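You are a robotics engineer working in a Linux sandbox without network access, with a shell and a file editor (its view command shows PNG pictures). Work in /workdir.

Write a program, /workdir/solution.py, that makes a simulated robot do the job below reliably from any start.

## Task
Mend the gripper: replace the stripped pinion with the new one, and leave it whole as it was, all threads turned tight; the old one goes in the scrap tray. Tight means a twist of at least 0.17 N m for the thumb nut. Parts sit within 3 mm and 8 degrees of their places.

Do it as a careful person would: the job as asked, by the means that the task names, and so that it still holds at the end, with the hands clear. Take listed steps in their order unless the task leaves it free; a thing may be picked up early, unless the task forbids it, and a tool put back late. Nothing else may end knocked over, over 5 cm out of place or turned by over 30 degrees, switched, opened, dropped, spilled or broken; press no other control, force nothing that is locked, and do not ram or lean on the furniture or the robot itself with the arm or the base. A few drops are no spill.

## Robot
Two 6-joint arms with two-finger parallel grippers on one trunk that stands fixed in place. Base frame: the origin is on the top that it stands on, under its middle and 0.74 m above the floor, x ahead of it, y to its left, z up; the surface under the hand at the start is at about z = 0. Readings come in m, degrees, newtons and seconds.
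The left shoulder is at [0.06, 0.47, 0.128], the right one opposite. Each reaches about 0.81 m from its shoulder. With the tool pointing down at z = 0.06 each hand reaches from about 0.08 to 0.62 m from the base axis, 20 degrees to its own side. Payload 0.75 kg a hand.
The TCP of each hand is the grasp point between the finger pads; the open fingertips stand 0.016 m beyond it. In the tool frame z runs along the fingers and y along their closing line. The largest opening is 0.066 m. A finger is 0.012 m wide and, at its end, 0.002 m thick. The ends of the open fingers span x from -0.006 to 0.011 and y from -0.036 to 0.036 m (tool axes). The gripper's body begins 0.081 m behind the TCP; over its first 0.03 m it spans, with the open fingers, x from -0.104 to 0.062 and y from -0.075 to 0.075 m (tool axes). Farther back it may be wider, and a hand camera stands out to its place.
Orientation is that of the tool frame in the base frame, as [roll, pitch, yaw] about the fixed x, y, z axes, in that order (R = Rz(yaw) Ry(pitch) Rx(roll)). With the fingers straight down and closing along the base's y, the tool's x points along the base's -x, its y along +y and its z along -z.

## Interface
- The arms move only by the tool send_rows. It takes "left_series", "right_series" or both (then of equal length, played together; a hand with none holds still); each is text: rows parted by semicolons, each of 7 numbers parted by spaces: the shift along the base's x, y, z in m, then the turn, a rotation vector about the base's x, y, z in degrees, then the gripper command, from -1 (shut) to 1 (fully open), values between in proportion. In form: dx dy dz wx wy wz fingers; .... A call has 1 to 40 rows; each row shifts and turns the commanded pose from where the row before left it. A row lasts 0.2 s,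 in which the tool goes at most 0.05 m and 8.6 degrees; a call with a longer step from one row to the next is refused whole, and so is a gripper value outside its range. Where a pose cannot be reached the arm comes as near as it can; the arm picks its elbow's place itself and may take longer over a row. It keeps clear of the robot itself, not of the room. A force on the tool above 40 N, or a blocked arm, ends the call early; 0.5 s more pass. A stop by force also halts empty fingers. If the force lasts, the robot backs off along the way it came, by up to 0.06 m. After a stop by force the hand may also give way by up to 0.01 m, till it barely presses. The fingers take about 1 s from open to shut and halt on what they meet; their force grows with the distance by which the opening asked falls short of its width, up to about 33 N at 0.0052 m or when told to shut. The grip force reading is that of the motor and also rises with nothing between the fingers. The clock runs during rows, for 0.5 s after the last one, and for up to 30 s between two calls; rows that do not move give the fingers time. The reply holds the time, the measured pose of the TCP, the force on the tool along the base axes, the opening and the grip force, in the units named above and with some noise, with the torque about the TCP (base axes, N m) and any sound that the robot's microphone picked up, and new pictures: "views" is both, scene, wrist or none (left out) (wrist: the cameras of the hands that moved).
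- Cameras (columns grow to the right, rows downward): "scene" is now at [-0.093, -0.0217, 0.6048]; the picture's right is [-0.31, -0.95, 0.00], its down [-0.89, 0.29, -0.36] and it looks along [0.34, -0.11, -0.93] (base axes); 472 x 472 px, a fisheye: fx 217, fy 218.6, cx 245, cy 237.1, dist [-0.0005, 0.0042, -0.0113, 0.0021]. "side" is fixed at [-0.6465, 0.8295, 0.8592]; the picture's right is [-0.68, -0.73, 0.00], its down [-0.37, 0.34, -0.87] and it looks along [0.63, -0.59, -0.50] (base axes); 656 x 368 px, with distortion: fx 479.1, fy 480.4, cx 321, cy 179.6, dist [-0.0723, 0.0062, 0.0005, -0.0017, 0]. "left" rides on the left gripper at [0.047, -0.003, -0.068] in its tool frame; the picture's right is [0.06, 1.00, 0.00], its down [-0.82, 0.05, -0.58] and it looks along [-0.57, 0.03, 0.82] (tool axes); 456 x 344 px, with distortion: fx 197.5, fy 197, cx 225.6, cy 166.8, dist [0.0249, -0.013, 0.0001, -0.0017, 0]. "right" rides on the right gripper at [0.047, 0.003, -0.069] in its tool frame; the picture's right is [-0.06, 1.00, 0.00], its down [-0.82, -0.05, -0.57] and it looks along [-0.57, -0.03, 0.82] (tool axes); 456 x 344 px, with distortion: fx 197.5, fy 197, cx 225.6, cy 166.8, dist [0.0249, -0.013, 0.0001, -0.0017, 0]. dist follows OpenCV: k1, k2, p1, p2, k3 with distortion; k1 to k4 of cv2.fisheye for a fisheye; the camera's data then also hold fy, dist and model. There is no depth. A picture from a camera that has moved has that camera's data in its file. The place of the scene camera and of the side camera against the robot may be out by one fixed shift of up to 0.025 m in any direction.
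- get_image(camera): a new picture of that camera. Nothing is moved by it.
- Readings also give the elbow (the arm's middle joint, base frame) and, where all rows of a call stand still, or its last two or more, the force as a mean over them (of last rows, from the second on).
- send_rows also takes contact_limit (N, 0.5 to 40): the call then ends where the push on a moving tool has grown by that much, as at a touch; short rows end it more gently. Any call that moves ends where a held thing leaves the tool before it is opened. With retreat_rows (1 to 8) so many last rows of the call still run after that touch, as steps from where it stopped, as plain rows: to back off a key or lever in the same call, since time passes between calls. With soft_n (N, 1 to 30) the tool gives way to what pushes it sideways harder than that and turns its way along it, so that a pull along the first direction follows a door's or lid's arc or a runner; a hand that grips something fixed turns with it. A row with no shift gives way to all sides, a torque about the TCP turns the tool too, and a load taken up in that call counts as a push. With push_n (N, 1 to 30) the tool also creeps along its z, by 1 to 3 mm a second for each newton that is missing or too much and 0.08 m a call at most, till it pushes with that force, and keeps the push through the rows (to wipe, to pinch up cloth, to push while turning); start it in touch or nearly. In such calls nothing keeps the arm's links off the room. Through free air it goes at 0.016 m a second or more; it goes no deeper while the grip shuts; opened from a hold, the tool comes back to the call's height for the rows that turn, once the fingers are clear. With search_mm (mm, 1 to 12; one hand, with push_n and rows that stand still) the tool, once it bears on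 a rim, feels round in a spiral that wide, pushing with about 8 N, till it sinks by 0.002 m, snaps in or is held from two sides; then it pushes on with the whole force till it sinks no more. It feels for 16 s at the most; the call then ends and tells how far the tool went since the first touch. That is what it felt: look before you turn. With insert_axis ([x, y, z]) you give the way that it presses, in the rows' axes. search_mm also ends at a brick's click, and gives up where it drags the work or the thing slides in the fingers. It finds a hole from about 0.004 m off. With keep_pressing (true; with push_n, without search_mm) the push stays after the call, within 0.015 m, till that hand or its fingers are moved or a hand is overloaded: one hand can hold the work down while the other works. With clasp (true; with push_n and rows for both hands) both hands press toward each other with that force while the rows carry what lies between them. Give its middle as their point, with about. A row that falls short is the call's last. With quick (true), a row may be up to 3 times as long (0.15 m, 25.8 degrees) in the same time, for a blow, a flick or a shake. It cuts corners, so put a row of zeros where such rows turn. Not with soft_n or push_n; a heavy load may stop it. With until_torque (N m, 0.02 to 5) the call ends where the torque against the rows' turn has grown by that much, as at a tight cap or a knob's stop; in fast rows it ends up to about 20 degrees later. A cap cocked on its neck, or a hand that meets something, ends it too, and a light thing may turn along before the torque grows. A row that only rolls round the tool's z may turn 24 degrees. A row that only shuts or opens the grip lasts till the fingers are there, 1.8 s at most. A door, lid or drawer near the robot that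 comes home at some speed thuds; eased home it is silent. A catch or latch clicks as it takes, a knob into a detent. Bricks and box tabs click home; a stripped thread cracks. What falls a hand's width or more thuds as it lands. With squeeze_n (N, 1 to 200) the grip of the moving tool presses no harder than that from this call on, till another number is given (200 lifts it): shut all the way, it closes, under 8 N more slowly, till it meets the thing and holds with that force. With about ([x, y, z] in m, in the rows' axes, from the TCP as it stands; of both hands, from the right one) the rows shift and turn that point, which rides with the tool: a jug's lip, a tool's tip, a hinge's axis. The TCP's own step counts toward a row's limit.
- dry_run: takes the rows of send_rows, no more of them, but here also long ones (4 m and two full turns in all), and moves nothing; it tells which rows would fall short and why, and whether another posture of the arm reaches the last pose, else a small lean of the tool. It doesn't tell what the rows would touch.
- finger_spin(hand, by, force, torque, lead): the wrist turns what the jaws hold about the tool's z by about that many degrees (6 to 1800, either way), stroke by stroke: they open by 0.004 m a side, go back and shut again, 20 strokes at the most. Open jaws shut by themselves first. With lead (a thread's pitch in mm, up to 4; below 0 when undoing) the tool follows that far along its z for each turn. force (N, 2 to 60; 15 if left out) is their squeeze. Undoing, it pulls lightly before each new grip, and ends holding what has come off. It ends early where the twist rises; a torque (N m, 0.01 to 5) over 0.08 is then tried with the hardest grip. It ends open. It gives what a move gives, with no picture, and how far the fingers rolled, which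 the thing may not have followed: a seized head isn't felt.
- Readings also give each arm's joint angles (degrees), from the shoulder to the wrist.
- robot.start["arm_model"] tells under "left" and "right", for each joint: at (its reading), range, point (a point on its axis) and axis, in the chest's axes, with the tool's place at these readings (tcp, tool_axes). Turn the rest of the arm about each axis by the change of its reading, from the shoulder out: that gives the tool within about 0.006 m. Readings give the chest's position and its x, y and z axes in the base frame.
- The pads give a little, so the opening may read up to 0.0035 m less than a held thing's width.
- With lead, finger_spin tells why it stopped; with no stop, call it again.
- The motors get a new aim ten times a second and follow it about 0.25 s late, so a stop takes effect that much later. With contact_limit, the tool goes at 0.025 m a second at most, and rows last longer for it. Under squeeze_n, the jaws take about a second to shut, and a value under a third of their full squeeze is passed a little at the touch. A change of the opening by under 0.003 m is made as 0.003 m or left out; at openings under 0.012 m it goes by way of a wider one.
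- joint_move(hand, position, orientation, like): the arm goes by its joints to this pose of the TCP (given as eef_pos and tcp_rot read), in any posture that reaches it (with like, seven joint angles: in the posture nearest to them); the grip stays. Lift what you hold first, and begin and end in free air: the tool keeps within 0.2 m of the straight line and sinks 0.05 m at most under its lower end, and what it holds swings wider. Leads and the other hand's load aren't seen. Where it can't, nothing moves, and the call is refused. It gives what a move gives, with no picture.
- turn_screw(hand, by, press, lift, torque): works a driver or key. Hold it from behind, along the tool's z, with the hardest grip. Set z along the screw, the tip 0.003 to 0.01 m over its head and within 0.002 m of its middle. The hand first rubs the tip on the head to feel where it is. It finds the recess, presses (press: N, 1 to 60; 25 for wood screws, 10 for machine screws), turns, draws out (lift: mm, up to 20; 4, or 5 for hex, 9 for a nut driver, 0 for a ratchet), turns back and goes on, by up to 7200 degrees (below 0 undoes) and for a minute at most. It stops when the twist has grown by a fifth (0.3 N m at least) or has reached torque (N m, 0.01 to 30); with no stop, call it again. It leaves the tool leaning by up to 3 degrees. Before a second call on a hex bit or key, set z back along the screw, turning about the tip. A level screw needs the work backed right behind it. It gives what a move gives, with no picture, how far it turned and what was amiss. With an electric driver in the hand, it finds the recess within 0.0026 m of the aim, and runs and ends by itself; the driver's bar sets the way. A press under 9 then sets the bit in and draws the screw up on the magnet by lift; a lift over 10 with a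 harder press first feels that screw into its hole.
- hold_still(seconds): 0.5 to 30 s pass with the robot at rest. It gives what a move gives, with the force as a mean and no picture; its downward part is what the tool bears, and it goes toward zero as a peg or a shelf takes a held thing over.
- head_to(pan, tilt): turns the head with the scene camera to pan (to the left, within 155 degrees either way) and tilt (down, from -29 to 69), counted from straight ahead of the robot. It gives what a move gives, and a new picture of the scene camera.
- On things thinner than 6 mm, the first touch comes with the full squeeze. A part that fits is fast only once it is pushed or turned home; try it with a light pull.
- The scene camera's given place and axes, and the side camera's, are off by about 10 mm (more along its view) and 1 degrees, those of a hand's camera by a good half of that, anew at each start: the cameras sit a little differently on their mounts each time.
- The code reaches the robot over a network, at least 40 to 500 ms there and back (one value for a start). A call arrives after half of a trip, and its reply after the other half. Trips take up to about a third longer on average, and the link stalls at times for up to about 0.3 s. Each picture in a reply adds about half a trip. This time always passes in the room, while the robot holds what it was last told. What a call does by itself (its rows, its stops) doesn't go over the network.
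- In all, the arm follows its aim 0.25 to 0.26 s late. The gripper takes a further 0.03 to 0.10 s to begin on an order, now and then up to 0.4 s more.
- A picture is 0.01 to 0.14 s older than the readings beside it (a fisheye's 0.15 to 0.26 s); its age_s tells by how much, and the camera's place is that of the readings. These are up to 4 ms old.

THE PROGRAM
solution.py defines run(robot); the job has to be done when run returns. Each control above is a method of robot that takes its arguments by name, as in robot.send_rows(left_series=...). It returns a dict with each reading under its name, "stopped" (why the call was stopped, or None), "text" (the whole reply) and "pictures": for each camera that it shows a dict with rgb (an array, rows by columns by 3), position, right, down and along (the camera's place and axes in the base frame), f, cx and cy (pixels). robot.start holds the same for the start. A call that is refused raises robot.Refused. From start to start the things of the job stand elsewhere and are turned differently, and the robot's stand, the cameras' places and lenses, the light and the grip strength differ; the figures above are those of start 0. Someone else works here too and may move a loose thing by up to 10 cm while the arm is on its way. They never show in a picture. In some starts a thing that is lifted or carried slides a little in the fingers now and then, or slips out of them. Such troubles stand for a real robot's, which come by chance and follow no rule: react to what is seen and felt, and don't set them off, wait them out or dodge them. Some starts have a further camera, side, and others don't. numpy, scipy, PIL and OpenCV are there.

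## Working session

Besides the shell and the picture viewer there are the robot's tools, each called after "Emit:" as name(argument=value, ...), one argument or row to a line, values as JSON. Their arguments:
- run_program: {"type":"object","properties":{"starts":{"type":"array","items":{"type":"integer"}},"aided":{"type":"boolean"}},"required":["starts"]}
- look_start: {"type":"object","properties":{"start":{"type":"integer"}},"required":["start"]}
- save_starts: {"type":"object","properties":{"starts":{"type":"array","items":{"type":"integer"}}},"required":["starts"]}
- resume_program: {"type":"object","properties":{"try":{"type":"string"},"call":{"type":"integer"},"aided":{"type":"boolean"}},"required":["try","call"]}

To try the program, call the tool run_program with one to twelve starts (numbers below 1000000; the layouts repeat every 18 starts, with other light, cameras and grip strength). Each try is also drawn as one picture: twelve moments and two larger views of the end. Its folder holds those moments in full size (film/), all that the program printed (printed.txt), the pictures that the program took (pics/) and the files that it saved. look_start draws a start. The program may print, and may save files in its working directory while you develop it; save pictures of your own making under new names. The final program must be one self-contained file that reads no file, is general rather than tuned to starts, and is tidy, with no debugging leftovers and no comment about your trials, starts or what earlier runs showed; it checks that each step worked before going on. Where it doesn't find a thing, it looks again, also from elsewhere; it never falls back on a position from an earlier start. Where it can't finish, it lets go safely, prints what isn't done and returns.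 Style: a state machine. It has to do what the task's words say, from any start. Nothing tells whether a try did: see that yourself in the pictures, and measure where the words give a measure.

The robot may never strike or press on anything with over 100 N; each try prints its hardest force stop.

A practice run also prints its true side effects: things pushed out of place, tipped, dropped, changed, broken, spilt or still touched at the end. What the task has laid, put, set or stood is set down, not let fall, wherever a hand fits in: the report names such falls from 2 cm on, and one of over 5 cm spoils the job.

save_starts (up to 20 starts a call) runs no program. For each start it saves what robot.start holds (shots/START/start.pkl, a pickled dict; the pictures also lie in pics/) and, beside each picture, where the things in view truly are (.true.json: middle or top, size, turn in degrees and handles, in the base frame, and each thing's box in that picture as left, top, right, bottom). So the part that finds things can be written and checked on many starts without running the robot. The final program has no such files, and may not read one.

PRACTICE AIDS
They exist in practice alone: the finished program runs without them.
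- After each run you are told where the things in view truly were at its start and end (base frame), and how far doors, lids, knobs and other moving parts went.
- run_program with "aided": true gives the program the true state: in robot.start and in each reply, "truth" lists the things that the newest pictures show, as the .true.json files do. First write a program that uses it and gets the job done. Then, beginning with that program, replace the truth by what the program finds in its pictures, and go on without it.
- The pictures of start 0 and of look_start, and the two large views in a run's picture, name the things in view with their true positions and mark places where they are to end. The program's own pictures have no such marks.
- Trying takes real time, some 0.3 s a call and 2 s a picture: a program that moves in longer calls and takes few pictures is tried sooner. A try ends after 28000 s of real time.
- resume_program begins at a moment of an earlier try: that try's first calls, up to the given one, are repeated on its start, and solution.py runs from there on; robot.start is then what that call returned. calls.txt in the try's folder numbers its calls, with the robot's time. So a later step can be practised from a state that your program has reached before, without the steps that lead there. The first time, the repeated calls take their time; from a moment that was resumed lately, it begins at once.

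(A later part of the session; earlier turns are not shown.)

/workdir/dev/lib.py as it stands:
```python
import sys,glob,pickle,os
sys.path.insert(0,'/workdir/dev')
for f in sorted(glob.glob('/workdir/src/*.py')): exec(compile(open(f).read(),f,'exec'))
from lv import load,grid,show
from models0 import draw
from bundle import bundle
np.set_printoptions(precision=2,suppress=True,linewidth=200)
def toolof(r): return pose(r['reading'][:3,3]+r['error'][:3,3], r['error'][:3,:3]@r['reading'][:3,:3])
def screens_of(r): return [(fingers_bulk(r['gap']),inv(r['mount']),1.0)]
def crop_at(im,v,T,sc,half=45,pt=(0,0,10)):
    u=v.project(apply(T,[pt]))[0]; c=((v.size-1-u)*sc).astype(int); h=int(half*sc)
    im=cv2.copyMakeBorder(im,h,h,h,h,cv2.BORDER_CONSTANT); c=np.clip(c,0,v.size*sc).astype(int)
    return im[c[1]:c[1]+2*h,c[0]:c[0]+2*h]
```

```bash
cd /workdir && cat src/50_eyes.py
```

```text
# ---------------------------------------------------------------- seeing

class Eyes:
    """Keeps the bench's picture of things, and the hands' poses, in line with what the cameras show."""

    def __init__(self, robot, bench):
        self.robot, self.bench = robot, bench
        self.scene = None                   # the newest picture of the head's camera
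        self.scene_shift = np.zeros(3)      # by how much that camera's given place is out

    def overview(self, pan=0):
        self.scene = View(self.robot.head_to(pan=pan, tilt=69)["pictures"]["scene"])

    def look_round(self, find):
        """Take overviews in several directions till the finder sees its thing; tells whether it did."""
        for pan in (0, 25, -25):
            self.overview(pan)
            if find():
                return True
        return False

    def scene_chart(self, height=0.0):
        camera = shifted(self.scene.given, self.scene_shift)
        return Chart(self.scene, camera, height, self.fixture_screen(camera, 6))

    def fixture_screen(self, camera, margin):
        if self.bench.fixture is None:
            return []
        return [(self.bench.assembly(), inv(camera) @ self.bench.fixture, margin)]

    def find_fixture(self):
        """Find the fixture in the overview by its blue plate; tells whether it was seen."""
        shape, seen_from, fits = self.bench.assembly(), inv(self.scene.given), []
        for _, place, direction, _ in self.scene_chart(PLATE_TOP).blobs(BLUE, 60, 4):
            guess = seen_from @ pose((*place, 0), rot(((direction + 90) % 180 - 90) * Z))
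            fits.append(fit_shape(self.scene, shape, guess, seen_from @ pose((*place, 90)), (1, 1, 6, 20, 20, 20),
                                  reaches=(4, 3, 2, 1.5)))
        best = max(fits, key=lambda fit: fit.support, default=None)
        if best is None or best.support < 0.38:
            return False
        found = self.scene.given @ best.pose
        middle = apply(found, 90 * Z)
        self.bench.fixture = pose((*middle[:2], 0), rot(heading(found) * Z))
        self.scene_shift = (90 - middle[2]) * Z
        return True

    def find_tray(self, hand=None, view=None):
        """Find the scrap tray by its colour, in the overview or in a hand's picture; tells whether it was seen."""
        chart = self.hand_chart(hand, view, 24) if hand else self.scene_chart(20)
        share, where = chart.rectangle(RED, TRAY_SIZE)
        if share > 0.35:
            self.bench.tray = where
        return share > 0.35

    def find_leaflet(self):
        """Find the leaflet in the overview by its white margin; tells whether it was seen."""
        view, camera = self.scene, shifted(self.scene.given, self.scene_shift)
        places = np.mgrid[180:520:10, -260:261:10, :1].reshape(3, -1).T
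        rim, guesses = leaflet_shape(step=30).rows, []
        inward = unit(np.cross(rim[:, 3:6], rot(LEAFLET_LEAN * Y) @ X))
        for yaw in range(-30, 31, 4):
            lines = [(rim[:, :3] + inset * inward) @ rot(-yaw * Z) + places[:, None] for inset in (6, -14)]
            pixels = [view.project(apply(inv(camera), line.reshape(-1, 3))).reshape(len(places), -1, 2) for line in lines]
            inner, outer = (np.log(view.colours(spots).mean(axis=2) + 8) for spots in pixels)
            contrast = (np.clip(inner - outer, -0.2, 0.2) * (outer > np.log(45))).mean(axis=1)
            guesses.append((contrast.max(), inv(camera) @ pose(places[contrast.argmax()], rot(yaw * Z))))
        guesses.sort(key=lambda pair: -pair[0])
        best = max((fit_shape(view, leaflet_shape(), guess, guess, (1, 1, 4, 15, 15, 6), self.fixture_screen(camera, 3),
                              (6, 4, 3, 2, 1.5)) for _, guess in guesses[:3]), key=lambda fit: fit.support)
        if best.support > 0.6:
            ray, facing = camera[:3, :3] @ best.pose[:3, 3], rot(heading(camera @ best.pose) * Z)
            self.bench.leaflet = pose(camera[:3, 3] - ray * camera[2, 3] / ray[2], facing)
        return best.support > 0.6

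    def bare_table(self, chart):
        """Leave out of the chart the tray's red, what the leaflet covers and what lies beyond the hands' ground."""
        chart.tone[cv2.dilate(np.uint8(chart.tone @ RED > 0.55), disc(7)) > 0] = 0
        if self.bench.leaflet is not None:
            x, y = np.moveaxis((CELLS - self.bench.leaflet[:2, 3]) @ self.bench.leaflet[:2, :2], -1, 0)
            chart.seen &= (x < -6) | (abs(y) > LEAFLET_WIDTH / 2 + 12 + 0.4 * x)
        chart.seen &= (CELLS[..., 0] > -30) & (CELLS[..., 0] < FAR) & (abs(CELLS[..., 1]) < WIDE)
        return chart

    def hints(self, part):
        """Places in the overview that look like the part."""
        chart = self.bare_table(self.scene_chart(part.size[2] / 2))
        return [place for strength, place, _, tone in chart.blobs(part.tint, part.size[1] + 14, 8)
                if strength > 0.06 and part.off_colour(tone) < 2.2 and not self.taken(place, part)][:5]

    def taken(self, place, part):
        return any(other is not part and other.where in ("loose", "tray")
                   and np.linalg.norm(other.middle[:2] - place) < 14 for other in self.bench.parts)

    def hand_screens(self, hand):
        held = [(part.shape, inv(hand.mount) @ part.hold, 2.0) for part in self.bench.parts if part.where == "hand"]
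        return hand.screens() + held

    def hand_chart(self, hand, view, height):
        return Chart(view, hand.camera, height, self.hand_screens(hand) + self.fixture_screen(hand.camera, 2.5))

    def track(self, hand, view, far_off=False):
        """Correct the hand's pose by how its camera sees the fixture; tells whether it was seen."""
        shape, screens = self.bench.assembly(), self.hand_screens(hand)
        guess, best = inv(hand.camera) @ self.bench.fixture, Fit()

        def tried(near, start, reaches):
            fit = fit_shape(view, shape, near, inv(hand.mount), [3] * 3 + [12] * 3, screens, reaches, start)
            error = difference(hand.reading, self.bench.fixture @ inv(fit.pose) @ inv(hand.mount))
            return fit if fit.support > best.support and fit.count > 280 and np.linalg.norm(error[3:]) < 11 else best

        trials = [((0, 0, 0), 8), ((0, 0, 0), 24)]
        if far_off:
            trials += [(shift, 24) for radius in (30, 55) for shift in circle(0, 0, 0, radius, radius // 5)]
        for shift, reach in trials:
            moved = guess @ pose(shift)
            best = tried(moved, slide_shape(view, shape, moved, screens, reach), (8, 6, 4, 3, 2, 1.5)[2 * (reach == 8):])
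            for _ in range(3 * (0.3 < best.support < 0.7)):     # the racks' teeth also match a pitch or two further on
                before = best
                for side in (-1, 1):
                    best = tried(moved, before.pose @ pose(side * RACK_PITCH * Y), (4, 3, 2, 1.5))
                if best.support < before.support + 0.02:
                    break
            if best.support > 0.52:
                break
        if best.support > 0.38:
            hand.correct(self.bench.fixture @ inv(best.pose) @ inv(hand.mount))
        return best.support > 0.38

    def anchor(self, hand):
        """Let the hand's own readings say where the fixture stands, rather than the head's camera."""
        shift = -hand.error[:3, 3] * (1, 1, 0)
        hand.error = shifted(hand.error, shift)
        self.bench.fixture = shifted(self.bench.fixture, shift)
        self.scene_shift = self.scene_shift + shift

    @staticmethod
    def match(hand, view, part, guess, sigma, screens, slide=0, reaches=(5, 3, 2, 1.5, 1.5)):
        """Fit a part near its guessed pose; gives the fit and the pose that it means."""
        seen_from = inv(hand.camera)
        frame = seen_from @ pose(apply(guess, part.size[2] / 2 * Z))
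        start = slide_shape(view, part.shape, seen_from @ guess, screens, slide) if slide else None
        fit = fit_shape(view, part.shape, seen_from @ guess, frame, sigma, screens, reaches, start)
        return fit, hand.camera @ fit.pose

    @staticmethod
    def evidence(view, part, fit, screens, grey):
        """A fit's score, weighed by how well the part's colour fills its outline and ends there."""
        inner, band = silhouette(view, part.shape, fit.pose, screens)
        if fit.score < 0 or min(len(inner), len(band)) < 30 or part.off_colour(np.median(inner, axis=0) - grey) > 1:
            return 0.0
        inner, band = (np.linalg.norm(tones, axis=1) + 0.6 * tones @ unit(np.array(part.tint))
                       for tones in (inner - np.median(band, axis=0), band - np.median(band, axis=0)))
        return fit.score * (2 * np.mean(inner[:, None] > band) - 1)

    def see_again(self, hand, view, part, slide=12):
        """Look for a loose part close to where it was; tells whether it is there."""
        screens = self.hand_screens(hand) + self.fixture_screen(hand.camera, 1.5)
        fit, found = self.match(hand, view, part, part.pose, (3, 3, 8, 12, 12, 4), screens, slide)
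        seen = self.evidence(view, part, fit, screens, self.hand_chart(hand, view, 0).grey) > 0.6 * part.proof
        if seen:
            part.pose = found
        return seen

    def spot(self, hand, view, part, strictness, near=None):
        """Look for a part, however it lies, anywhere in the picture or near a place; tells whether it is there."""
        screens = self.hand_screens(hand) + self.fixture_screen(hand.camera, 1.5)
        grey, best = self.hand_chart(hand, view, 0).grey, (0, None)
        angles = {*part.rests, 28, *[152] * (180 in part.rests)}
        for (place, direction), angle in itertools.product(self.patches(hand, view, part, near), angles):
            guesses = self.ways_to_lie(part, place, direction, angle)
            fit, found = self.best_match(hand, view, part, guesses, place[2], screens)
            evidence = self.evidence(view, part, fit, screens, grey)
            merit = evidence * part.likelihood(found, place[2])
            if evidence > strictness * part.proof and merit > best[0]:
                best = merit, found
        if best[1] is not None:
            part.pose = best[1]
        return best[1] is not None

    def best_match(self, hand, view, part, guesses, ground, screens):
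        """Take the guess that fits best, and turn it a little every way for as long as it fits better."""
        def merit(match):
            return match[0].score * part.likelihood(match[1], ground) ** 0.5

        sigma, middle = (8, 8, 10, 12, 12, 3), pose(part.size[2] / 2 * Z)
        slide = min(round(9 * view.focal[0] / np.linalg.norm(guesses[0][:3, 3] - hand.camera[:3, 3])), 14)
        best = max((self.match(hand, view, part, guess, sigma, screens, slide, (4, 2)) for guess in guesses), key=merit)
        nudges = [0 * Z, *circle(0, 0, 0, 14, 4), *[9 * Z, -9 * Z] * (part.spins == TEETH)]
        for _ in range(4 * (best[0].support > 0.2)):
            before = best
            guesses = [best[1] @ middle @ pose(axes=rot(nudge)) @ inv(middle) for nudge in nudges]
            best = max((self.match(hand, view, part, guess, sigma, screens, 0, (3, 2, 1.5)) for guess in guesses),
                       key=merit)
            if merit(best) < merit(before) + 0.05 * part.proof:
                break
        return best

    def patches(self, hand, view, part, near):
        """Patches of the part's colour, on the table or on the fixture: the point of the ground and the direction."""
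        on_fixture = abs((CELLS - self.bench.fixture[:2, 3]) @ self.bench.fixture[:2, :2])
        middle, radius = (hand.camera[:2, 3], 260) if near is None else (near[:2], 25)
        for ground, extent in ((0, (np.inf, np.inf)), (DECK + 2, (48, 86)), (PLATE_TOP, (52, 34))):
            if ground > hand.camera[2, 3] - 70 or (near is not None and abs(near[2] - ground) > 45):
                continue
            chart = self.bare_table(self.hand_chart(hand, view, ground + part.size[2] / 2))
            chart.seen &= (on_fixture < extent).all(axis=2)
            yield from [((*place, ground), direction)
                        for _, place, direction, tone in chart.blobs(part.tint, part.size[1] + 14, 12)
                        if np.linalg.norm(place - middle) < radius and part.off_colour(tone) < 1.5
                        and not self.taken(place, part)][:4]

    @staticmethod
    def ways_to_lie(part, place, direction, angle):
        if not part.round and part.pose is not None:
            direction += 180 * round((heading(part.pose) - direction) / 180)
        leans = circle(0, 0, 0, angle, 1 + round(11 * np.sin(np.radians(angle))))
        spins = (0, 9, -9) if part.spins == TEETH and len(leans) < 8 else (0,)
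        return [part.resting(place, rot(lean) @ rot((direction + spin) * Z)) for lean in leans for spin in spins]

    def see_on_pin(self, hand, view, part, anywhere=False):
        """Measure how high a part sits on its pin; tells whether it is there."""
        screens = self.hand_screens(hand) + [(self.bench.assembly(part), inv(hand.camera) @ self.bench.fixture, -0.3)]
        rises = np.arange(0, part.pin_top - part.seat[2, 3], 2.5) if anywhere else part.rise + np.array((0, -2.5, 2.5))
        fits = [self.match(hand, view, part, shifted(self.bench.fixture @ part.seat, rise * Z),
                           (1, 1, 3, 0.3, 0.3, 3), screens) for rise in rises]
        fit, found = max(fits, key=lambda pair: pair[0].support)
        if fit.support > 0.4:
            part.rise = found[2, 3] - part.seat[2, 3]
        return fit.support > 0.4

    def see_hold(self, hand, view, part):
        """Measure how a part lies between the fingers; tells whether it was seen there."""
        seen_from, screens = inv(hand.mount), hand.screens()
        frame = seen_from @ pose(apply(part.hold, part.size[2] / 2 * Z))
        guess, spin = seen_from @ part.hold, 6 if part.round else 1
        fits = [fit_shape(view, part.shape, guess, frame, (0.7, 3, spin, 2.5, 0.5, 2.5), screens, (3, 2, 1.5, 1.5))]
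        if fits[0].support < 0.6:
            fits.append(fit_shape(view, part.shape, guess, frame, (1, 10, spin, 6, 0.7, 6), screens,
                                  start=slide_shape(view, part.shape, guess, screens, 16)))
        best = max(fits, key=lambda fit: fit.support)
        if best.support > 0.4:
            part.hold = hand.mount @ best.pose
        return best.support > 0.4
```

```bash
cd /workdir && cat src/60_job.py
```

```text
# ---------------------------------------------------------------- the job

TRANSIT = 205.0         # height of the TCP at which hand and load pass over the fixture
TIGHT = 0.25            # N m that a nut must resist, twice running, to count as tight
THREAD = 6.4            # height over its seat at which a nut meets the thread
PATIENCE = 8            # setbacks that one step may have
TO_BE = {"loose": "taken off", "tray": "put in the scrap tray", "seat": "fitted"}


def at_height(matrix, height):
    return shifted(matrix, (height - matrix[2, 3]) * Z)


def distance(a, b):
    """Between two poses, along the table."""
    return np.linalg.norm(a[:2, 3] - b[:2, 3])


class Job:
    """The state machine. Each state is a method that does one step and returns the next state."""

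    def __init__(self, robot):
        self.robot, self.bench = robot, Bench()
        self.eyes = Eyes(robot, self.bench)
        self.hands = [Hand(robot, side) for side in ("right", "left")]
        self.hand = None        # the hand at work; the other one keeps out of its way
        bench = self.bench
        self.plan = [*[(part, "loose") for part in (*bench.nuts, bench.plate, bench.bush)], (bench.old, "tray"),
                     *[(part, "seat") for part in (bench.new, bench.bush, bench.plate, *bench.nuts)]]
        self.setbacks = 0       # troubles in the present step
        self.surveyed = False
        self.chance = np.random.default_rng(0)
        self.friction = 0.1     # N m that the wrist reads while a nut runs freely

    @property
    def part(self):
        return self.plan[0][0]

    @property
    def goal(self):
        return self.plan[0][1]

    def run(self):
        state = self.survey
        while state:
            try:
                state = state()
            except (Trouble, self.robot.Refused) as trouble:
                print(f"{state.__name__}: {trouble}")
                self.setbacks += 1
                if state in (self.give_up, self.finish):
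                    state = None
                else:
                    state = self.recover if self.setbacks <= PATIENCE else self.give_up
        for part, goal in self.plan:
            print(f"Not done: the {part.name} is still to be {TO_BE[goal]}.")

    # ------------------------------------------------------------ moving about

    def rest(self, hand):
        if hand.tool[2, 3] < TRANSIT - 10:
            hand.move(at_height(hand.tool, TRANSIT), 15)
        hand.move(pose((250, np.sign(hand.shoulder[1]) * 430, 280), DOWN), 28)

    def travel(self, hand, goal):
        """Up, across and down, once the other hand has made way."""
        if self.hand not in (None, hand):
            self.rest(self.hand)
        self.hand = hand
        hand.sync()
        if distance(hand.tool, goal) > 20 or np.linalg.norm(difference(hand.tool, goal)[3:]) > 12:
            if hand.tool[2, 3] < TRANSIT - 10:
                hand.move(at_height(hand.tool, TRANSIT), 15)
            hand.move(at_height(goal, max(TRANSIT, goal[2, 3])), 24)
        if abs(hand.tool[2, 3] - goal[2, 3]) > 10 or distance(hand.tool, goal) > 3:
            hand.move(goal, 15)

    def nearest_hand(self, place):
        return min(self.hands, key=lambda hand: np.linalg.norm(hand.shoulder[:2] - place[:2]) - 70 * (hand is self.hand))

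    def look(self):
        """A picture by the working hand, whose pose is put right by it if the fixture is near."""
        view = self.hand.look()
        if distance(self.hand.tool, self.bench.fixture) < 170:
            self.eyes.track(self.hand, view)
        return view

    def look_at_fixture(self):
        view = self.hand.look()
        if not self.eyes.track(self.hand, view, far_off=True):
            self.hand.error = np.eye(4)
            raise Trouble("the fixture isn't seen")
        return view

    def whims(self, count):
        """Small random costs, so that what has failed is next tried a little differently."""
        return 2 * self.setbacks * self.chance.random(count)

    def best(self, hand, tools, costs, gap, part):
        """The index of the cheapest pose that the hand can take, and its cost; None if there is none."""
        costs = costs + self.bench.crowding(tools, gap, part) + self.whims(len(tools))
        costs += [abs(heading(tool @ pose(axes=DOWN))) / 30 + 0.1 * tilt(tool, -Z) for tool in tools]
        for index in np.argsort(costs):
            if np.isfinite(costs[index]) and hand.reaches(tools[index]):
                return index, costs[index]
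        return None, np.inf

    # ------------------------------------------------------------ states: getting to know the bench

    def survey(self):
        self.bench.fixture = None
        for hand in self.hands:
            hand.sync()
            self.rest(hand)
            hand.open_to(66)
            if not hand.find_mount(hand.look()):
                raise Trouble(f"the {hand.side} fingers aren't seen")
        if not self.eyes.look_round(self.eyes.find_fixture):
            raise Trouble("the fixture isn't seen")
        return self.register

    def register(self):
        self.travel(self.hands[0], self.bench.fixture @ pose((-25, 0, TRANSIT + 5), DOWN))
        self.look_at_fixture()
        self.eyes.anchor(self.hand)
        for find, name in ((self.eyes.find_leaflet, "leaflet"), (self.eyes.find_tray, "scrap tray")):
            if not find():
                self.rest(self.hand)
                if not self.eyes.look_round(find):
                    print(f"The {name} isn't seen so far.")
        self.search(self.bench.new)
        self.surveyed, self.setbacks = True, 0
        return self.choose

    def search(self, part):
        """Find a loose part: where it last was, where the overview hints, on and behind the fixture, then all over."""
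        for place in self.places_to_look(part):
            view = self.look_down(place, TRANSIT - 25)
            if view is None:
                continue
            if part.where == "loose" and self.eyes.see_again(self.hand, view, part, 24):
                return
            part.where = "lost"
            if self.eyes.spot(self.hand, view, part, max(0.6 - 0.15 * self.setbacks, 0.3)):
                view = self.look_down(part.middle[:2], part.middle[2] + 55)
                if view is not None and self.eyes.spot(self.hand, view, part, max(1 - 0.1 * self.setbacks, 0.7), part.middle):
                    part.where = "loose"
                    return
        raise Trouble(f"the {part.name} isn't found")

    def look_down(self, place, height):
        """A picture from over the place, from that height or as near as there is room; None if there is none."""
        hand = self.nearest_hand(place)
        heights = np.arange(height, max(height, TRANSIT) + 1, 20)
        vantages = [pose((*place, z), rot(yaw * Z) @ DOWN) @ pose(-5 * X) for z in heights for yaw in (0, 45, -45)]
        costs = self.bench.crowding(vantages, 66) + np.arange(len(vantages)) + self.whims(len(vantages))
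        if costs.min() > 40 or hand.stretch(vantages[0]) > 120:
            return None
        self.travel(hand, at_height(vantages[costs.argmin()], TRANSIT - 25))
        hand.open_to(66)
        self.travel(hand, vantages[costs.argmin()])
        return self.look()

    def places_to_look(self, part):
        last = None if part.pose is None else part.middle[:2]
        if last is not None:
            yield last
            self.eyes.overview()
        fixture = self.bench.fixture[:2, 3]
        hints = self.eyes.hints(part)
        yield from hints[:2]
        yield from fixture + np.array([(110, 40), (0, -45), (0, 45)])
        yield from hints[2:]
        grid = [np.array((x, y), float) for x in (70, 180, 290, 400) for y in range(-320, 321, 160)]
        yield from sorted(grid, key=lambda place: np.linalg.norm(place - (fixture if last is None else last)))

    # ------------------------------------------------------------ states: taking a part

    def choose(self):
        if not self.plan:
            return self.finish
        if self.setbacks > PATIENCE:
            return self.give_up
        return self.take_off if self.part.where == "seat" else self.pick_up

    def step_done(self):
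        self.plan.pop(0)
        self.setbacks = 0
        return self.choose

    def choose_grip(self, part, hands):
        """The hand, and its pose in the part's frame: as straight along the part's axis as there is room for."""
        where, best = self.bench.place_of(part), (np.inf, None, None)
        part.width = part.size[1] if tilt(where) > 2 * LEAN else part.neck
        for leans in ([0], YAWS)[:1 + (part.where == "loose")]:
            grips = list(part.grips(where, leans))
            for hand in hands if grips else ():
                tools, costs = zip(*grips)
                strain = [max(hand.stretch(tool) + 60, 0) / 6 + 3 * (hand is not self.hand) for tool in tools]
                index, cost = self.best(hand, tools, np.add(costs, strain), part.opening, part)
                if cost < best[0]:
                    best = cost, hand, inv(where) @ tools[index]
            if best[0] < 25:
                break
        _, hand, grip = best
        if hand is None:
            raise Trouble(f"no hand can get at the {part.name}")
        part.width = part.size[1] if tilt(grip, -Z) > LEAN + 1 else part.neck
        return hand, grip

    def take_off(self):
        """Grip a part that is on the fixture."""
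        part = self.part
        hand, grip = self.choose_grip(part, self.hands[:1])
        goal = self.bench.place_of(part) @ grip
        self.travel(hand, at_height(goal, max(goal[2, 3] + 35, 170)))
        hand.open_to(part.opening)
        self.look_at_fixture()
        for above in (18, 0):
            hand.move(shifted(goal, above * Z), 6)
            self.look_at_fixture()
        if part in self.bench.nuts:
            return self.screw if self.goal == "seat" else self.unscrew
        hand.settle(goal)
        self.shut_on(part)
        return self.lift

    def shut_on(self, part):
        """Shut the fingers, which centre the part between them, and check that they hold it."""
        hand, where = self.hand, self.bench.place_of(part)
        hand.shut()
        if not -3.8 < hand.gap - part.width < 1.5:
            raise Trouble(f"the fingers are {hand.gap:.0f} mm apart on the {part.name}")
        hold = inv(hand.tool) @ where
        up = unit(hold[:3, 2] * (1, 0, 1))
        along = unit(np.cross(Y, up)) * np.sign(hold[:3, 0] @ np.cross(Y, up)) if not part.round else hold[:3, 0]
        across = unit(np.cross(up, along))
        part.hold = pose(hold[:3, 3] * (1, 0, 1), np.c_[np.cross(across, up), across, up])

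    def regrip_nut(self, nut, yaw):
        """Let go of a nut on its stud, swing the hand round to that heading, and take it anew."""
        hand = self.hand
        hand.ease()
        hand.open_to(nut.width + 9)
        hand.sync()
        hand.roll(yaw - self.stroke_heading())
        if not self.eyes.see_on_pin(hand, self.look_at_fixture(), nut):
            raise Trouble(f"the {nut.name} isn't on its stud")
        hand.settle(self.bench.place_of(nut) @ nut.grip(yaw - heading(self.bench.fixture)), 0.9)
        self.shut_on(nut)

    def stroke_middle(self):
        """The heading of the hand half way through a stroke: as straight as the wrist's range lets it be."""
        reach = self.hand.tool[:2, 3] - self.hand.shoulder[:2]
        azimuth = np.degrees(np.arctan2(reach[1], reach[0]))
        return np.clip(0, azimuth - 68, azimuth + 68)

    def stroke_heading(self):
        middle = self.stroke_middle()
        return middle + (heading(self.hand.tool @ pose(axes=DOWN)) - middle + 180) % 360 - 180

    def unscrew(self):
        hand, nut = self.hand, self.part
        for stroke in range(26):
            self.regrip_nut(nut, self.stroke_middle() - 90)
            hand.roll(180)
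            if (nut.rise > THREAD - 2.5 or stroke > 11) and hand.feel(12, 4):
                return self.lift
        raise Trouble(f"the {nut.name} doesn't come off")

    def pick_up(self):
        """Grip a loose part, looking at it anew at each stage of the way down."""
        part = self.part
        self.search(part)
        hand, grip = self.choose_grip(part, self.hands)
        self.travel(hand, shifted(part.pose @ grip, 90 * Z))
        for rise, back in ((90, 0), (25, 20), (0, 18), (0, 0)):
            if rise < 90:
                hand.open_to(part.opening)
                hand.move(shifted(part.pose @ grip @ pose(-back * Z), rise * Z), 8 if rise else 5)
            was, seen_so = part.pose, inv(hand.camera) @ part.pose
            view = self.look()
            part.pose = hand.camera @ seen_so
            if not self.eyes.see_again(hand, view, part, 24 if rise == 90 else 12) or distance(was, part.pose) > 25:
                raise Trouble(f"the {part.name} isn't where it was")
        hand.settle(part.pose @ grip, 0.9)
        self.shut_on(part)
        return self.lift

    def lift(self):
        hand, part = self.hand, self.part
        on_pin = part.pin_top - apply(hand.tool, part.hold[:3, 3])[2] if part.where == "seat" else 0
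        part.where = "hand"
        if not hand.pull(max(on_pin, 0) + 10):
            raise Trouble(f"the {part.name} is stuck")
        hand.move(shifted(hand.tool, 20 * Z), 6)
        return self.carry

    def carry(self):
        """Go on with the held part; one that lies badly in the fingers is put down, to be taken anew."""
        seen = self.check_hold(self.look())
        if self.goal == "tray":
            return self.scrap
        return self.fit if self.goal == "seat" and seen and tilt(self.part.hold, -Z) < 9 else self.park

    def holding(self):
        return self.part.where == "hand" and self.hand.grip < 0 and self.hand.gap > self.part.width - 4.5

    def check_hold(self, view):
        """Tells whether the picture shows how the part lies in the fingers."""
        if not self.holding():
            raise Trouble(f"the {self.part.name} has slipped out")
        return self.eyes.see_hold(self.hand, view, self.part)

    # ------------------------------------------------------------ states: putting a part down

    def upright(self, part, place, yaws):
        """The held part's pose at this place: as upright as the hand can lean, and turned as suits the hand best."""
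        fingers = part.hold[2, :3]
        rest = rot(max(tilt(part.hold, -Z) - LEAN, 0) * unit(np.cross(fingers, -Z)))
        poses = [part.resting(place, rot(yaw * Z) @ rest) for yaw in yaws]
        index, _ = self.best(self.hand, [where @ inv(part.hold) for where in poses], 0, part.opening, part)
        return None if index is None else poses[index]

    def free_spot(self, part):
        """A pose on the bare table, near the fixture, with room for the part and the hand."""
        self.eyes.overview()
        room = self.eyes.scene_chart().free_room()
        for other in self.bench.parts:
            if other.where == "loose":
                room = np.minimum(room, np.linalg.norm(CELLS - other.middle[:2], axis=2) - other.size[0] / 2)
        from_shoulder = np.linalg.norm(CELLS - self.hand.shoulder[:2], axis=2)
        wanted = part.size[0] / 2 + 45
        cost = (np.linalg.norm(CELLS - self.bench.fixture[:2, 3], axis=2) + 25 * np.maximum(wanted - room, 0)
                + 3 * np.maximum(abs(from_shoulder - 350) - 100, 0) + 6 * np.maximum(110 - CELLS[..., 0], 0))
        cost[room < wanted - 22] = np.inf
        for _ in range(40):
            place = CELLS[np.unravel_index(cost.argmin(), cost.shape)]
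            where = self.upright(part, (*place, 0), YAWS[::3]) if np.isfinite(cost.min()) else None
            if where is not None and self.bench.crowding([where @ inv(part.hold)], part.opening, part)[0] < 6:
                return where
            cost[np.linalg.norm(CELLS - place, axis=2) < 25] = np.inf
        raise Trouble(f"there is no room for the {part.name}")

    def set_down(self, where):
        """Lower the held part till it rests on something, let go of it, and see how it lies."""
        hand, part = self.hand, self.part
        self.travel(hand, shifted(where @ inv(part.hold), 45 * Z))
        self.check_hold(self.look())
        hand.move(shifted(where @ inv(part.hold), 14 * Z), 6)
        if hand.feel(-42):
            raise Trouble(f"nothing takes the weight of the {part.name}")
        part.pose, part.where = hand.tool @ part.hold, "loose"
        self.let_go(25)
        if tilt(where) > 3 or not self.eyes.see_again(hand, self.look(), part):
            part.where = "lost"
            self.search(part)

    def let_go(self, rise):
        self.hand.ease()
        self.hand.open_to(self.part.opening - 2)
        self.hand.move(shifted(self.hand.tool, rise * Z), 5)

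    def park(self):
        self.hand.move(at_height(self.hand.tool, TRANSIT), 12)
        self.set_down(self.free_spot(self.part))
        self.setbacks += 1
        return self.step_done if self.goal == "loose" else self.choose

    def scrap(self):
        hand, part, bench = self.hand, self.part, self.bench
        hand.move(at_height(hand.tool, TRANSIT), 12)
        if not self.eyes.look_round(self.eyes.find_tray):
            self.rest(hand)
            if not self.eyes.look_round(self.eyes.find_tray):
                raise Trouble("the scrap tray isn't seen")
        where = self.upright(part, apply(bench.tray, TRAY_FLOOR * Z), YAWS)
        if where is None:
            raise Trouble("the hand can't get into the scrap tray")
        over, aimed_at = shifted(where @ inv(part.hold), 90 * Z), bench.tray
        self.travel(hand, over)
        if not self.eyes.find_tray(hand, self.look()) or distance(aimed_at, bench.tray) > 30:
            raise Trouble("the scrap tray isn't where it was")
        self.set_down(shifted(where, (bench.tray - aimed_at)[:3, 3]))
        self.travel(hand, over)
        if not self.eyes.find_tray(hand, self.look()):
            raise Trouble("the scrap tray isn't seen")
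        if (abs(apply(inv(bench.tray), part.middle)) > (*(np.array(TRAY_SIZE) / 2 - 12), 28)).any():
            raise Trouble(f"the {part.name} isn't in the scrap tray")
        part.where = "tray"
        return self.step_done

    def fit(self):
        """Put the held part on its pin and lower it as far as it goes."""
        hand, part, fixture = self.hand, self.part, self.bench.fixture
        rest = THREAD if part in self.bench.nuts else 0.0
        seat = self.upright(part, apply(fixture, part.seat[:3, 3]),
                            heading(fixture) + np.arange(part.spins) * 360 / part.spins)
        if seat is None:
            return self.park
        self.travel(hand, at_height(seat @ inv(part.hold), TRANSIT - 15))
        for offset in ((0, 0, 0), (0, 0, 0), *circle(0, 0, 0, 1.4, 5)):
            over = shifted(at_height(seat, part.pin_top + 4), offset)
            for above in (11, 0, None):
                if not self.check_hold(self.look_at_fixture()) or tilt(part.hold, -Z) > 12:
                    return self.park
                if above is not None:
                    hand.move(shifted(over, above * Z) @ inv(part.hold), 5)
            hand.settle(over @ inv(part.hold), 0.5, part.hold[:3, 3])
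            self.lower(rest)
            for angle in (6, -12, 19, -26) if part.spins == TEETH else ():
                if 1.8 < part.rise < 12:
                    hand.roll(angle, 5)
                    self.lower(rest)
            if part.rise < rest + 1.8:
                part.where = "seat"
                return self.screw if rest else self.release
            hand.pull(part.pin_top + 8 - seat[2, 3] - part.rise)
        raise Trouble(f"the {part.name} doesn't go on")

    def lower(self, rise):
        """Lower the held part along its pin, to that height over its seat if it will go, and measure where it is."""
        hand, part = self.hand, self.part
        hand.feel(part.seat[2, 3] + rise - hand.slack - 4 - (hand.tool @ part.hold)[2, 3])
        self.check_hold(self.look_at_fixture())
        part.rise = (hand.tool @ part.hold)[2, 3] - part.seat[2, 3]

    def release(self):
        hand, part = self.hand, self.part
        self.let_go(22)
        if not self.eyes.see_on_pin(hand, self.look_at_fixture(), part) or part.rise > 1.5:
            raise Trouble(f"the {part.name} isn't in its seat")
        part.rise = 0.0
        hand.move(at_height(hand.tool, TRANSIT), 10)
        return self.step_done

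    def screw(self):
        """Run a nut down by half turns till it meets the plate; one that binds on the way is taken off again."""
        hand, nut = self.hand, self.part
        frictions, binds = [], 0
        for _ in range(30):
            self.regrip_nut(nut, self.stroke_middle() + 90)
            if nut.rise > THREAD - 1.4:
                hand.feel(-1.5)
            step, width = 15 if nut.rise < 1.3 else 36, hand.gap
            for _ in range(180 // step):
                hand.roll(-step)
                frictions.append(hand.twist())
                self.friction = min(np.median(frictions), 0.1)
                if hand.twist() > self.friction + 0.09 or hand.gap < width - 0.8:
                    binds += 1
                    if nut.rise < 1.3:
                        return self.tighten
                    break
            if binds > 3:
                break
        self.setbacks += 1
        return self.unscrew if self.setbacks <= PATIENCE else self.give_up

    def tighten(self):
        """Turn the nut on by small steps and feel the twist after each, till it is tight or the fingers slip on it."""
        hand, nut, before = self.hand, self.part, 0.0
        for _ in range(9):
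            self.regrip_nut(nut, self.stroke_middle() + 45)
            turned, twist, borne = 0, 0.0, 0.0
            while turned < 90 and borne < TIGHT and hand.gap > nut.width - 4.5:
                step = 3 if twist > 0.06 else 6
                hand.roll(-step)
                turned, last, twist = turned + step, twist, hand.twist() - self.friction
                borne = max(borne, min(last, twist))
            if borne >= TIGHT or min(borne, before) > 0.8 * TIGHT:
                return self.release
            before = borne
        raise Trouble(f"the {nut.name} doesn't get tight")

    # ------------------------------------------------------------ states: setbacks and the end

    def back_off(self):
        """Rise clear of things; a part that is stuck on its pin is left there."""
        hand, part = self.hand, self.part
        hand.ease()
        if self.holding():
            on_pin = distance(hand.tool @ part.hold, self.bench.fixture @ part.seat) < 5
            if hand.tool[2, 3] < TRANSIT - 30 and not hand.pull(24) and on_pin:
                part.where, part.rise = "seat", (hand.tool @ part.hold)[2, 3] - part.seat[2, 3]
                hand.ease()
        elif part.where == "hand":
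            part.where, part.pose = "lost", hand.tool @ part.hold
        if not self.holding() and hand.gap < part.width + 5:
            hand.open_to(part.opening - 2)
        if hand.tool[2, 3] < TRANSIT - 10:
            hand.move(at_height(hand.tool, TRANSIT), 6)
        hand.sync()

    def recover(self):
        """Get clear, and take up the step again from where the part has got to."""
        if self.hand is not None:
            self.back_off()
        if not self.surveyed:
            return self.survey
        return self.carry if self.holding() else self.locate

    def locate(self):
        """Look whether the part is on its pin; if not, it counts as lost."""
        part = self.part
        if part.where == "seat" or (part.pose is not None and distance(part.pose, self.bench.fixture) < 90):
            self.travel(self.hands[0], self.bench.fixture @ pose((part.seat[0, 3], 0, TRANSIT - 25), DOWN))
            self.hand.open_to(66)
            if self.eyes.see_on_pin(self.hand, self.look_at_fixture(), part, anywhere=True):
                part.where = "seat"
            else:
                part.where, part.pose = "lost", self.bench.fixture @ part.seat
        return self.choose

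    def give_up(self):
        """Put down what is held, and get the hands clear."""
        if self.hand is not None:
            self.back_off()
            if self.holding():
                self.set_down(self.free_spot(self.part))
        return self.finish

    def finish(self):
        if self.hand is not None:
            self.rest(self.hand)


def run(robot):
    Job(robot).run()
```

```bash
cd /workdir && ls dev runs | head -150; cat dev/log.py dev/build.sh dev/t4.py dev/ds.py dev/lg.sh dev/seg.sh dev/v2.py
```

```text
dev:
b1.py
base0.py
build.sh
bundle.py
c1.py
c2.py
c3.py
c4.py
cands0.pkl
cands1.pkl
ds.py
exp1.py
exp2.py
exp3.py
exp4.py
exp5.py
fits.py
kin0.py
lay.py
lg.sh
lib.py
log.py
lv.py
models0.py
mont.py
mounts.pkl
ov.py
p1.py
p2.py
p3.py
seg.sh
sol017.py
src017
src020
t1.py
t2.py
t3.py
t3.sh
t4.py
track.py
v1.py
v2.py
vis.py

runs:
002_start0
003_start13
003_start7
004_start14
004_start6
005_start14
005_start2
005_start6
005_start8
006_start13
007_start13
008_start13
009_start7
010_start7
011_start7
012_start7
013_start7
015_start13
015_start7
016_start0
016_start13
016_start16
016_start5
016_start7
016_start9
017_start100
017_start101
017_start102
017_start103
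017_start104
017_start105
017_start106
017_start107
017_start108
017_start109
017_start110
017_start111
018_start100
018_start101
018_start104
018_start105
018_start107
018_start110
019_start112
019_start113
019_start114
019_start115
019_start116
019_start117
019_start118
019_start119
019_start120
019_start121
019_start122
019_start123
020_start198
020_start199
020_start200
020_start201
020_start202
020_start203
020_start204
020_start205
020_start206
020_start207
020_start208
020_start209


# ---- dev logging
import pickle, time, traceback, functools
np.set_printoptions(precision=2, suppress=True, linewidth=200)
LOG = []
LOGF = open('log.txt', 'w')
NCALL = [0]
def note(*a):
    print(*a, file=LOGF, flush=True)
def _look2(self):
    reply = self.robot.get_image(camera=self.side)
    v = View(reply["pictures"][self.side])
    B = JOB[0].bench if JOB else None
    v.rec = dict(picture=reply["pictures"][self.side], side=self.side, reading=self.reading.copy(), error=self.error.copy(), mount=self.mount.copy(), gap=self.gap, truth=reply.get('truth'), t=self.reply['t'], fits=[], n=len(LOG), tag=STATE[0],
                 bench=None if B is None else dict(fixture=B.fixture, leaflet=B.leaflet, tray=B.tray, parts=[(p.where, p.pose, p.rise, p.hold) for p in B.parts]))
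    LOG.append(v.rec)
    note('  look', len(LOG)-1, self.side, 't', self.reply['t'])
    if reply.get('truth'):
        note('    truth', [(t['name'][:9], [round(1000*c) for c in t['centre']], t.get('yaw'), t.get('tilt')) for t in reply['truth'] if 'centre' in t and t['name'].split()[-1] in ('nut', 'pinion', 'plate', 'bush', 'spacer')])
    return v
Hand.look = _look2
_take = Hand.take
def _take2(self, reply):
    _take(self, reply)
    s = self.side
    note('    t %.1f' % reply['t'], s[0], 'p', self.tool[:3, 3].round(1), 'r', turn_of(self.tool[:3, :3] @ DOWN.T).round(1), 'gap %.1f' % self.gap, 'gf', reply[s + '_grip_force'], 'F', reply[s + '_wrist_force'], 'tw %.2f' % self.twist(), 'q5', reply[s + '_joint angles'][6], (reply['stopped'] or '')[:150])
    extra = [l for l in reply['text'].split('\n') if not l.startswith(('t:', 'left_', 'right_', 'chest', 'head pan')) and 'joints allow' not in l and l.strip() and not l.startswith('stopped')]
    if extra: note('      TEXT', ' | '.join(extra))
Hand.take = _take2
def dump():
    pickle.dump(LOG, open('log.pkl', 'wb'))
JOB, STATE = [], ['']
_fit_shape = fit_shape
FITS = []
def fit_shape(view, shape, *a, **k):
    f = _fit_shape(view, shape, *a, **k); FITS.append(f); return f
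def _wrap_eye(name):
    f = getattr(Eyes, name)
    def g(self, hand, view, *a, **k):
        FITS.clear(); t0 = time.process_time()
        r = f(self, hand, view, *a, **k)
        part = a[0] if a and isinstance(a[0], Part) else None
        sup = [(round(x.support, 2), x.count) for x in sorted(FITS, key=lambda x: -x.support)[:3]]
        if name == 'track': info = ('err', hand.error[:3, 3], turn_of(hand.error)); T = self.bench.fixture
        elif name == 'see_hold': info = ('hold', part.hold[:3, 3], turn_of(part.hold @ pose(axes=DOWN))); T = hand.tool @ part.hold
        elif name == 'see_on_pin': info = ('rise %.2f' % part.rise,); T = self.bench.fixture @ part.on_pin
        else: info = ('at', part.pose[:3, 3], 'tilt %.1f yaw %.1f' % (tilt(part.pose), heading(part.pose))) if part.pose is not None else (); T = part.pose
        note('   ', name, part.name if part else '', r, str(sup).replace('np.float64', ''), len(FITS), *info, '%.1fs' % (time.process_time() - t0))
        if T is not None: view.rec['fits'].append((name, part.name if part else 'fixture', r, inv(hand.camera) @ T))
        view.rec['tool'] = hand.tool
        return r
    setattr(Eyes, name, g)
for _n in ('track', 'see_again', 'spot', 'see_on_pin', 'see_hold'): _wrap_eye(_n)
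_overview = Eyes.overview
def _overview2(self, pan=0):
    pic = self.robot.head_to(pan=pan, tilt=69)["pictures"]["scene"]; self.scene = View(pic)
    LOG.append(dict(picture=pic, n=len(LOG), side='scene', tag=STATE[0], shift=self.scene_shift, fits=[])); note('  look', len(LOG)-1, 'scene')
Eyes.overview = _overview2
def _snapshot(job):
    B = job.bench
    return dict(t=max(h.reply['t'] for h in job.hands), state=STATE[0], hands=[dict(error=h.error, lead=h.lead.copy(), bias=h.bias.copy(), grip=h.grip, aim=h.aim, mount=h.mount) for h in job.hands],
                hand=None if job.hand is None else job.hands.index(job.hand), plan=[(B.parts.index(p), g) for p, g in job.plan], fixture=B.fixture, leaflet=B.leaflet, tray=B.tray, shift=job.eyes.scene_shift,
                parts=[{k: v for k, v in vars(p).items() if k in ('where', 'pose', 'rise', 'hold')} for p in B.parts], extra={k: v for k, v in vars(job).items() if k in ('friction', 'surveyed')}, calls=NCALL[0])
SNAPS = []
def _wrap_state(name):
    f = getattr(Job, name)
    @functools.wraps(f)
    def g(self):
        STATE[0] = name; SNAPS.append(_snapshot(self))
        note('STATE', len(SNAPS)-1, name, self.plan[0][0].name if self.plan else '', self.plan[0][1] if self.plan else '', 't', SNAPS[-1]['t'], 'calls', NCALL[0])
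        try: return f(self)
        except Exception as e:
            note('TROUBLE', name, repr(e)); raise
    setattr(Job, name, g)
for _n in 'survey register take_off unscrew pick_up lift park scrap fit release screw tighten finish recover give_up locate carry'.split():
    if hasattr(Job, _n): _wrap_state(_n)
class _Counting:
    def __init__(s, robot): s._r = robot
    def __getattr__(s, k):
        v = getattr(s._r, k)
        if k in ('start', 'Refused'): return v
        def g(**kw): NCALL[0] += 1; return v(**kw)
        return g
RESUME = None
def run(robot):
    t0 = time.time()
    try:
        job = Job(_Counting(robot)); JOB.append(job)
        if RESUME:
            s = pickle.load(open(f'/workdir/runs/{RESUME[0]}/snaps.pkl', 'rb'))[RESUME[1]]; B = job.bench
            for h, d in zip(job.hands, s['hands']): vars(h).update(d)
            for p, d in zip(B.parts, s['parts']): vars(p).update(d)
            job.hand = None if s['hand'] is None else job.hands[s['hand']]; job.plan = [(B.parts[i], g) for i, g in s['plan']]
            B.fixture, B.leaflet, B.tray, job.eyes.scene_shift = s['fixture'], s['leaflet'], s['tray'], s['shift']; vars(job).update(s['extra'])
            NCALL[0] += s['calls']; job.eyes.overview()
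            job.survey = getattr(job, RESUME[2] if len(RESUME) > 2 else s['state'])
        job.run()
        print('left', len(job.plan), 'looks', len(LOG), 'calls', NCALL[0], 'real %.0f' % (time.time() - t0), 'cpu %.0f' % time.process_time())
    except Exception:
        note(traceback.format_exc()); print(traceback.format_exc()[-700:])
    finally:
        dump(); pickle.dump(SNAPS, open('snaps.pkl', 'wb'))
#!/bin/bash
# build.sh [extra files]: concatenates src and the extra files into solution.py
cd /workdir; cat src/*.py "$@" > solution.py; python3 -m py_compile solution.py
"""evidence of logged see_again"""
exec(open('/workdir/dev/ds.py').read())
from collections import defaultdict
S=defaultdict(list)
for run in sorted(glob.glob('/workdir/runs/%s_*'%sys.argv[1])):
    L=load(os.path.basename(run))
    for i,r in enumerate(L):
        for f in r['fits']:
            if f[0]!='see_again' or f[1] not in NAMES: continue
            B,E,h,v=setup(r); k=NAMES.index(f[1]); part=B.parts[k]; part.where='loose'; part.pose=h.camera@f[3]
            screens=E.hand_screens(h)+E.fixture_screen(h.camera,1.5)
            fit,found=E.match(h,v,part,part.pose,(3,3,8,12,12,4),screens,0 if f[2] else 24)
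            e=E.evidence(v,part,fit,screens,E.hand_chart(h,v,0).grey); S[f[1][-6:]+f[1][:3]*(k>3),f[2]].append(e)
            if f[2]==(e<.6*part.proof):
                inner,band=silhouette(v,part.shape,fit.pose,screens)
                print(run[-3:],i,f[1],f[2],r['tag'],'ev %.0f s%.2f/%d'%(e,fit.support,fit.count),len(inner),len(band),len(inner) and (np.median(inner,axis=0)-E.hand_chart(h,v,0).grey).round(2))
for k,v in sorted(S.items()): print(k,len(v),np.percentile(v,[0,2,10,50,100]).round())
"""dataset of looks with the truth for each part"""
exec(open('/workdir/dev/ov.py').read().split("if __name__")[0])
TN={'far thumb nut':'thumb nut','near thumb nut':'thumb nut','bridge plate':'bridge plate','bush':'brass bush','stripped pinion':'stripped pinion','new pinion':'new pinion'}
NAMES=[p.name for p in Bench().parts]
def truths(r,name):
    return [(1000*np.array(t['centre']),t.get('tilt')) for t in r.get('truth') or [] if t['name']==TN[name] and 'centre' in t]
def setup(r):
    B=bench_of(r); E=Eyes(None,B); h=FakeHand(r); v=View(r['picture'])
    if 'tool' in r: h.correct(r['tool'])
    return B,E,h,v
#!/bin/bash
# lg.sh RUN [pattern to drop]: condensed log
grep -v "^    t \|^  look\|truth" /workdir/runs/$1*/log.txt | cut -c1-${2:-170}
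#!/bin/bash
# seg.sh RUN fromState toState [name pattern for truth]: the log between two STATE numbers
awk "/^STATE $2 /{f=1} /^STATE $3 /{f=0} f" /workdir/runs/$1/log.txt | python3 -c "
import sys,re,ast
pat=sys.argv[1]
for l in sys.stdin:
    l=l.rstrip()
    if l.strip().startswith('truth'):
        t=[x for x in ast.literal_eval(l.strip()[6:]) if pat and pat in x[0]]
        if t: print('    T',*[f'{x[1]} {x[2]} {x[3]}' for x in t])
    elif l.strip().startswith('look'): print(l.split(' t ')[0],end='')
    else: print(re.sub(r' gf [\d.]+| q5 [-\d.]+|np.float64','',l)[:150])
" "$4"
"""v2.py cols scale run:idx ...  whole pictures"""
exec(open('/workdir/dev/ds.py').read())
cache={}; ims=[]
for a in sys.argv[3:]:
    run,i=a.split(':'); run=run if '_' in run else '019_start'+run
    if run not in cache: cache[run]=load(run)
    im=picture(cache[run][int(i)],float(sys.argv[2]),0); cv2.putText(im,run[-4:],(4,30),0,0.5,(0,255,255),1); ims.append(im)
grid(ims,int(sys.argv[1]))
```

```bash
cd /workdir && export OPENBLAS_NUM_THREADS=1 && cat dev/ov.py && time python3 dev/t4.py 020
```

```text
"""ov.py RUN cols scale half idx...: crops round the fingertips with the logged fits drawn (half=0: whole picture)"""
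exec(open('/workdir/dev/lib.py').read())
def bench_of(rec):
    B=Bench(); b=rec['bench']; B.fixture,B.leaflet,B.tray=b['fixture'],b['leaflet'],b['tray']
    for p,(w,P,r,h) in zip(B.parts,b['parts']): p.where,p.pose,p.rise,p.hold=w,P,r,h
    return B
class FakeHand(Hand):
    def __init__(s,rec): s.reading,s.error,s.mount,s.gap,s.side=rec['reading'],rec['error'].copy(),rec['mount'],rec['gap'],rec['side']
def picture(rec,sc,half,extra=(),gamma=.6,logged=True):
    v=View(rec['picture']); im=(255*(v.rgb[...,::-1]/255.)**gamma).astype(np.uint8)
    im=cv2.resize(im,None,fx=sc,fy=sc,interpolation=cv2.INTER_CUBIC if sc>1 else cv2.INTER_AREA); items=list(extra)
    if rec['side']!='scene':
        B=bench_of(rec); names={p.name:p.shape for p in B.parts}
        if logged: items+=[(B.bare_fixture if n=='fixture' else names[n],T,(0,255,0) if ok else (0,0,255)) for f,n,ok,T in rec["fits"] if n in names or (n=="fixture" and logged>1)]
    for shape,T,col in items:
        keep=visible(v,shape,T,screens_of(rec) if rec['side']!='scene' else [])
        for p in v.project(shape.contour(T)[0][keep]): cv2.circle(im,tuple(((p+.5)*sc).astype(int)),0 if sc<3 else 1,col,-1)
    if half and rec['side']!='scene':
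        c=((v.project(apply(inv(rec['mount']),[(0,0,18)]))[0])*sc).astype(int); h=int(half*sc)
        im=cv2.copyMakeBorder(im,h,h,h,h,0)[c[1]:c[1]+2*h,c[0]:c[0]+2*h]
    if rec['side']!='scene': im=im[::-1,::-1].copy()
    cv2.putText(im,str(rec['n'])+' '+rec.get('tag',''),(4,14),0,0.5,(0,255,255),1); return im
if __name__=='__main__':
    L=load(sys.argv[1]); idx=[]
    for a in sys.argv[5:]: idx+=list(range(len(L)))[slice(*[int(x) if x else None for x in a.split(':')])] if ':' in a else [int(a)]
    grid([picture(L[i],float(sys.argv[3]),int(sys.argv[4])) for i in idx],int(sys.argv[2]))
203 75 new pinion True pick_up ev 0 s0.54/282 403 439 [-0.45 -0.5  -0.58]
(' plate', np.True_) 62 [183. 188. 212. 253. 362.]
('bush', False) 2 [0. 0. 0. 0. 0.]
('bush', np.True_) 64 [ 67.  70.  82. 109. 150.]
('mb nut', False) 2 [0. 0. 0. 0. 0.]
('mb nut', np.True_) 131 [ 70.  91. 106. 139. 168.]
('pinionnew', False) 36 [ 0.  0.  0.  0. 41.]
('pinionnew', np.True_) 133 [  0.  49. 101. 185. 325.]
('pinionstr', np.True_) 12 [ 29.  32.  44.  91. 177.]
real	0m53.781s
user	0m48.695s
sys	0m1.264s
```

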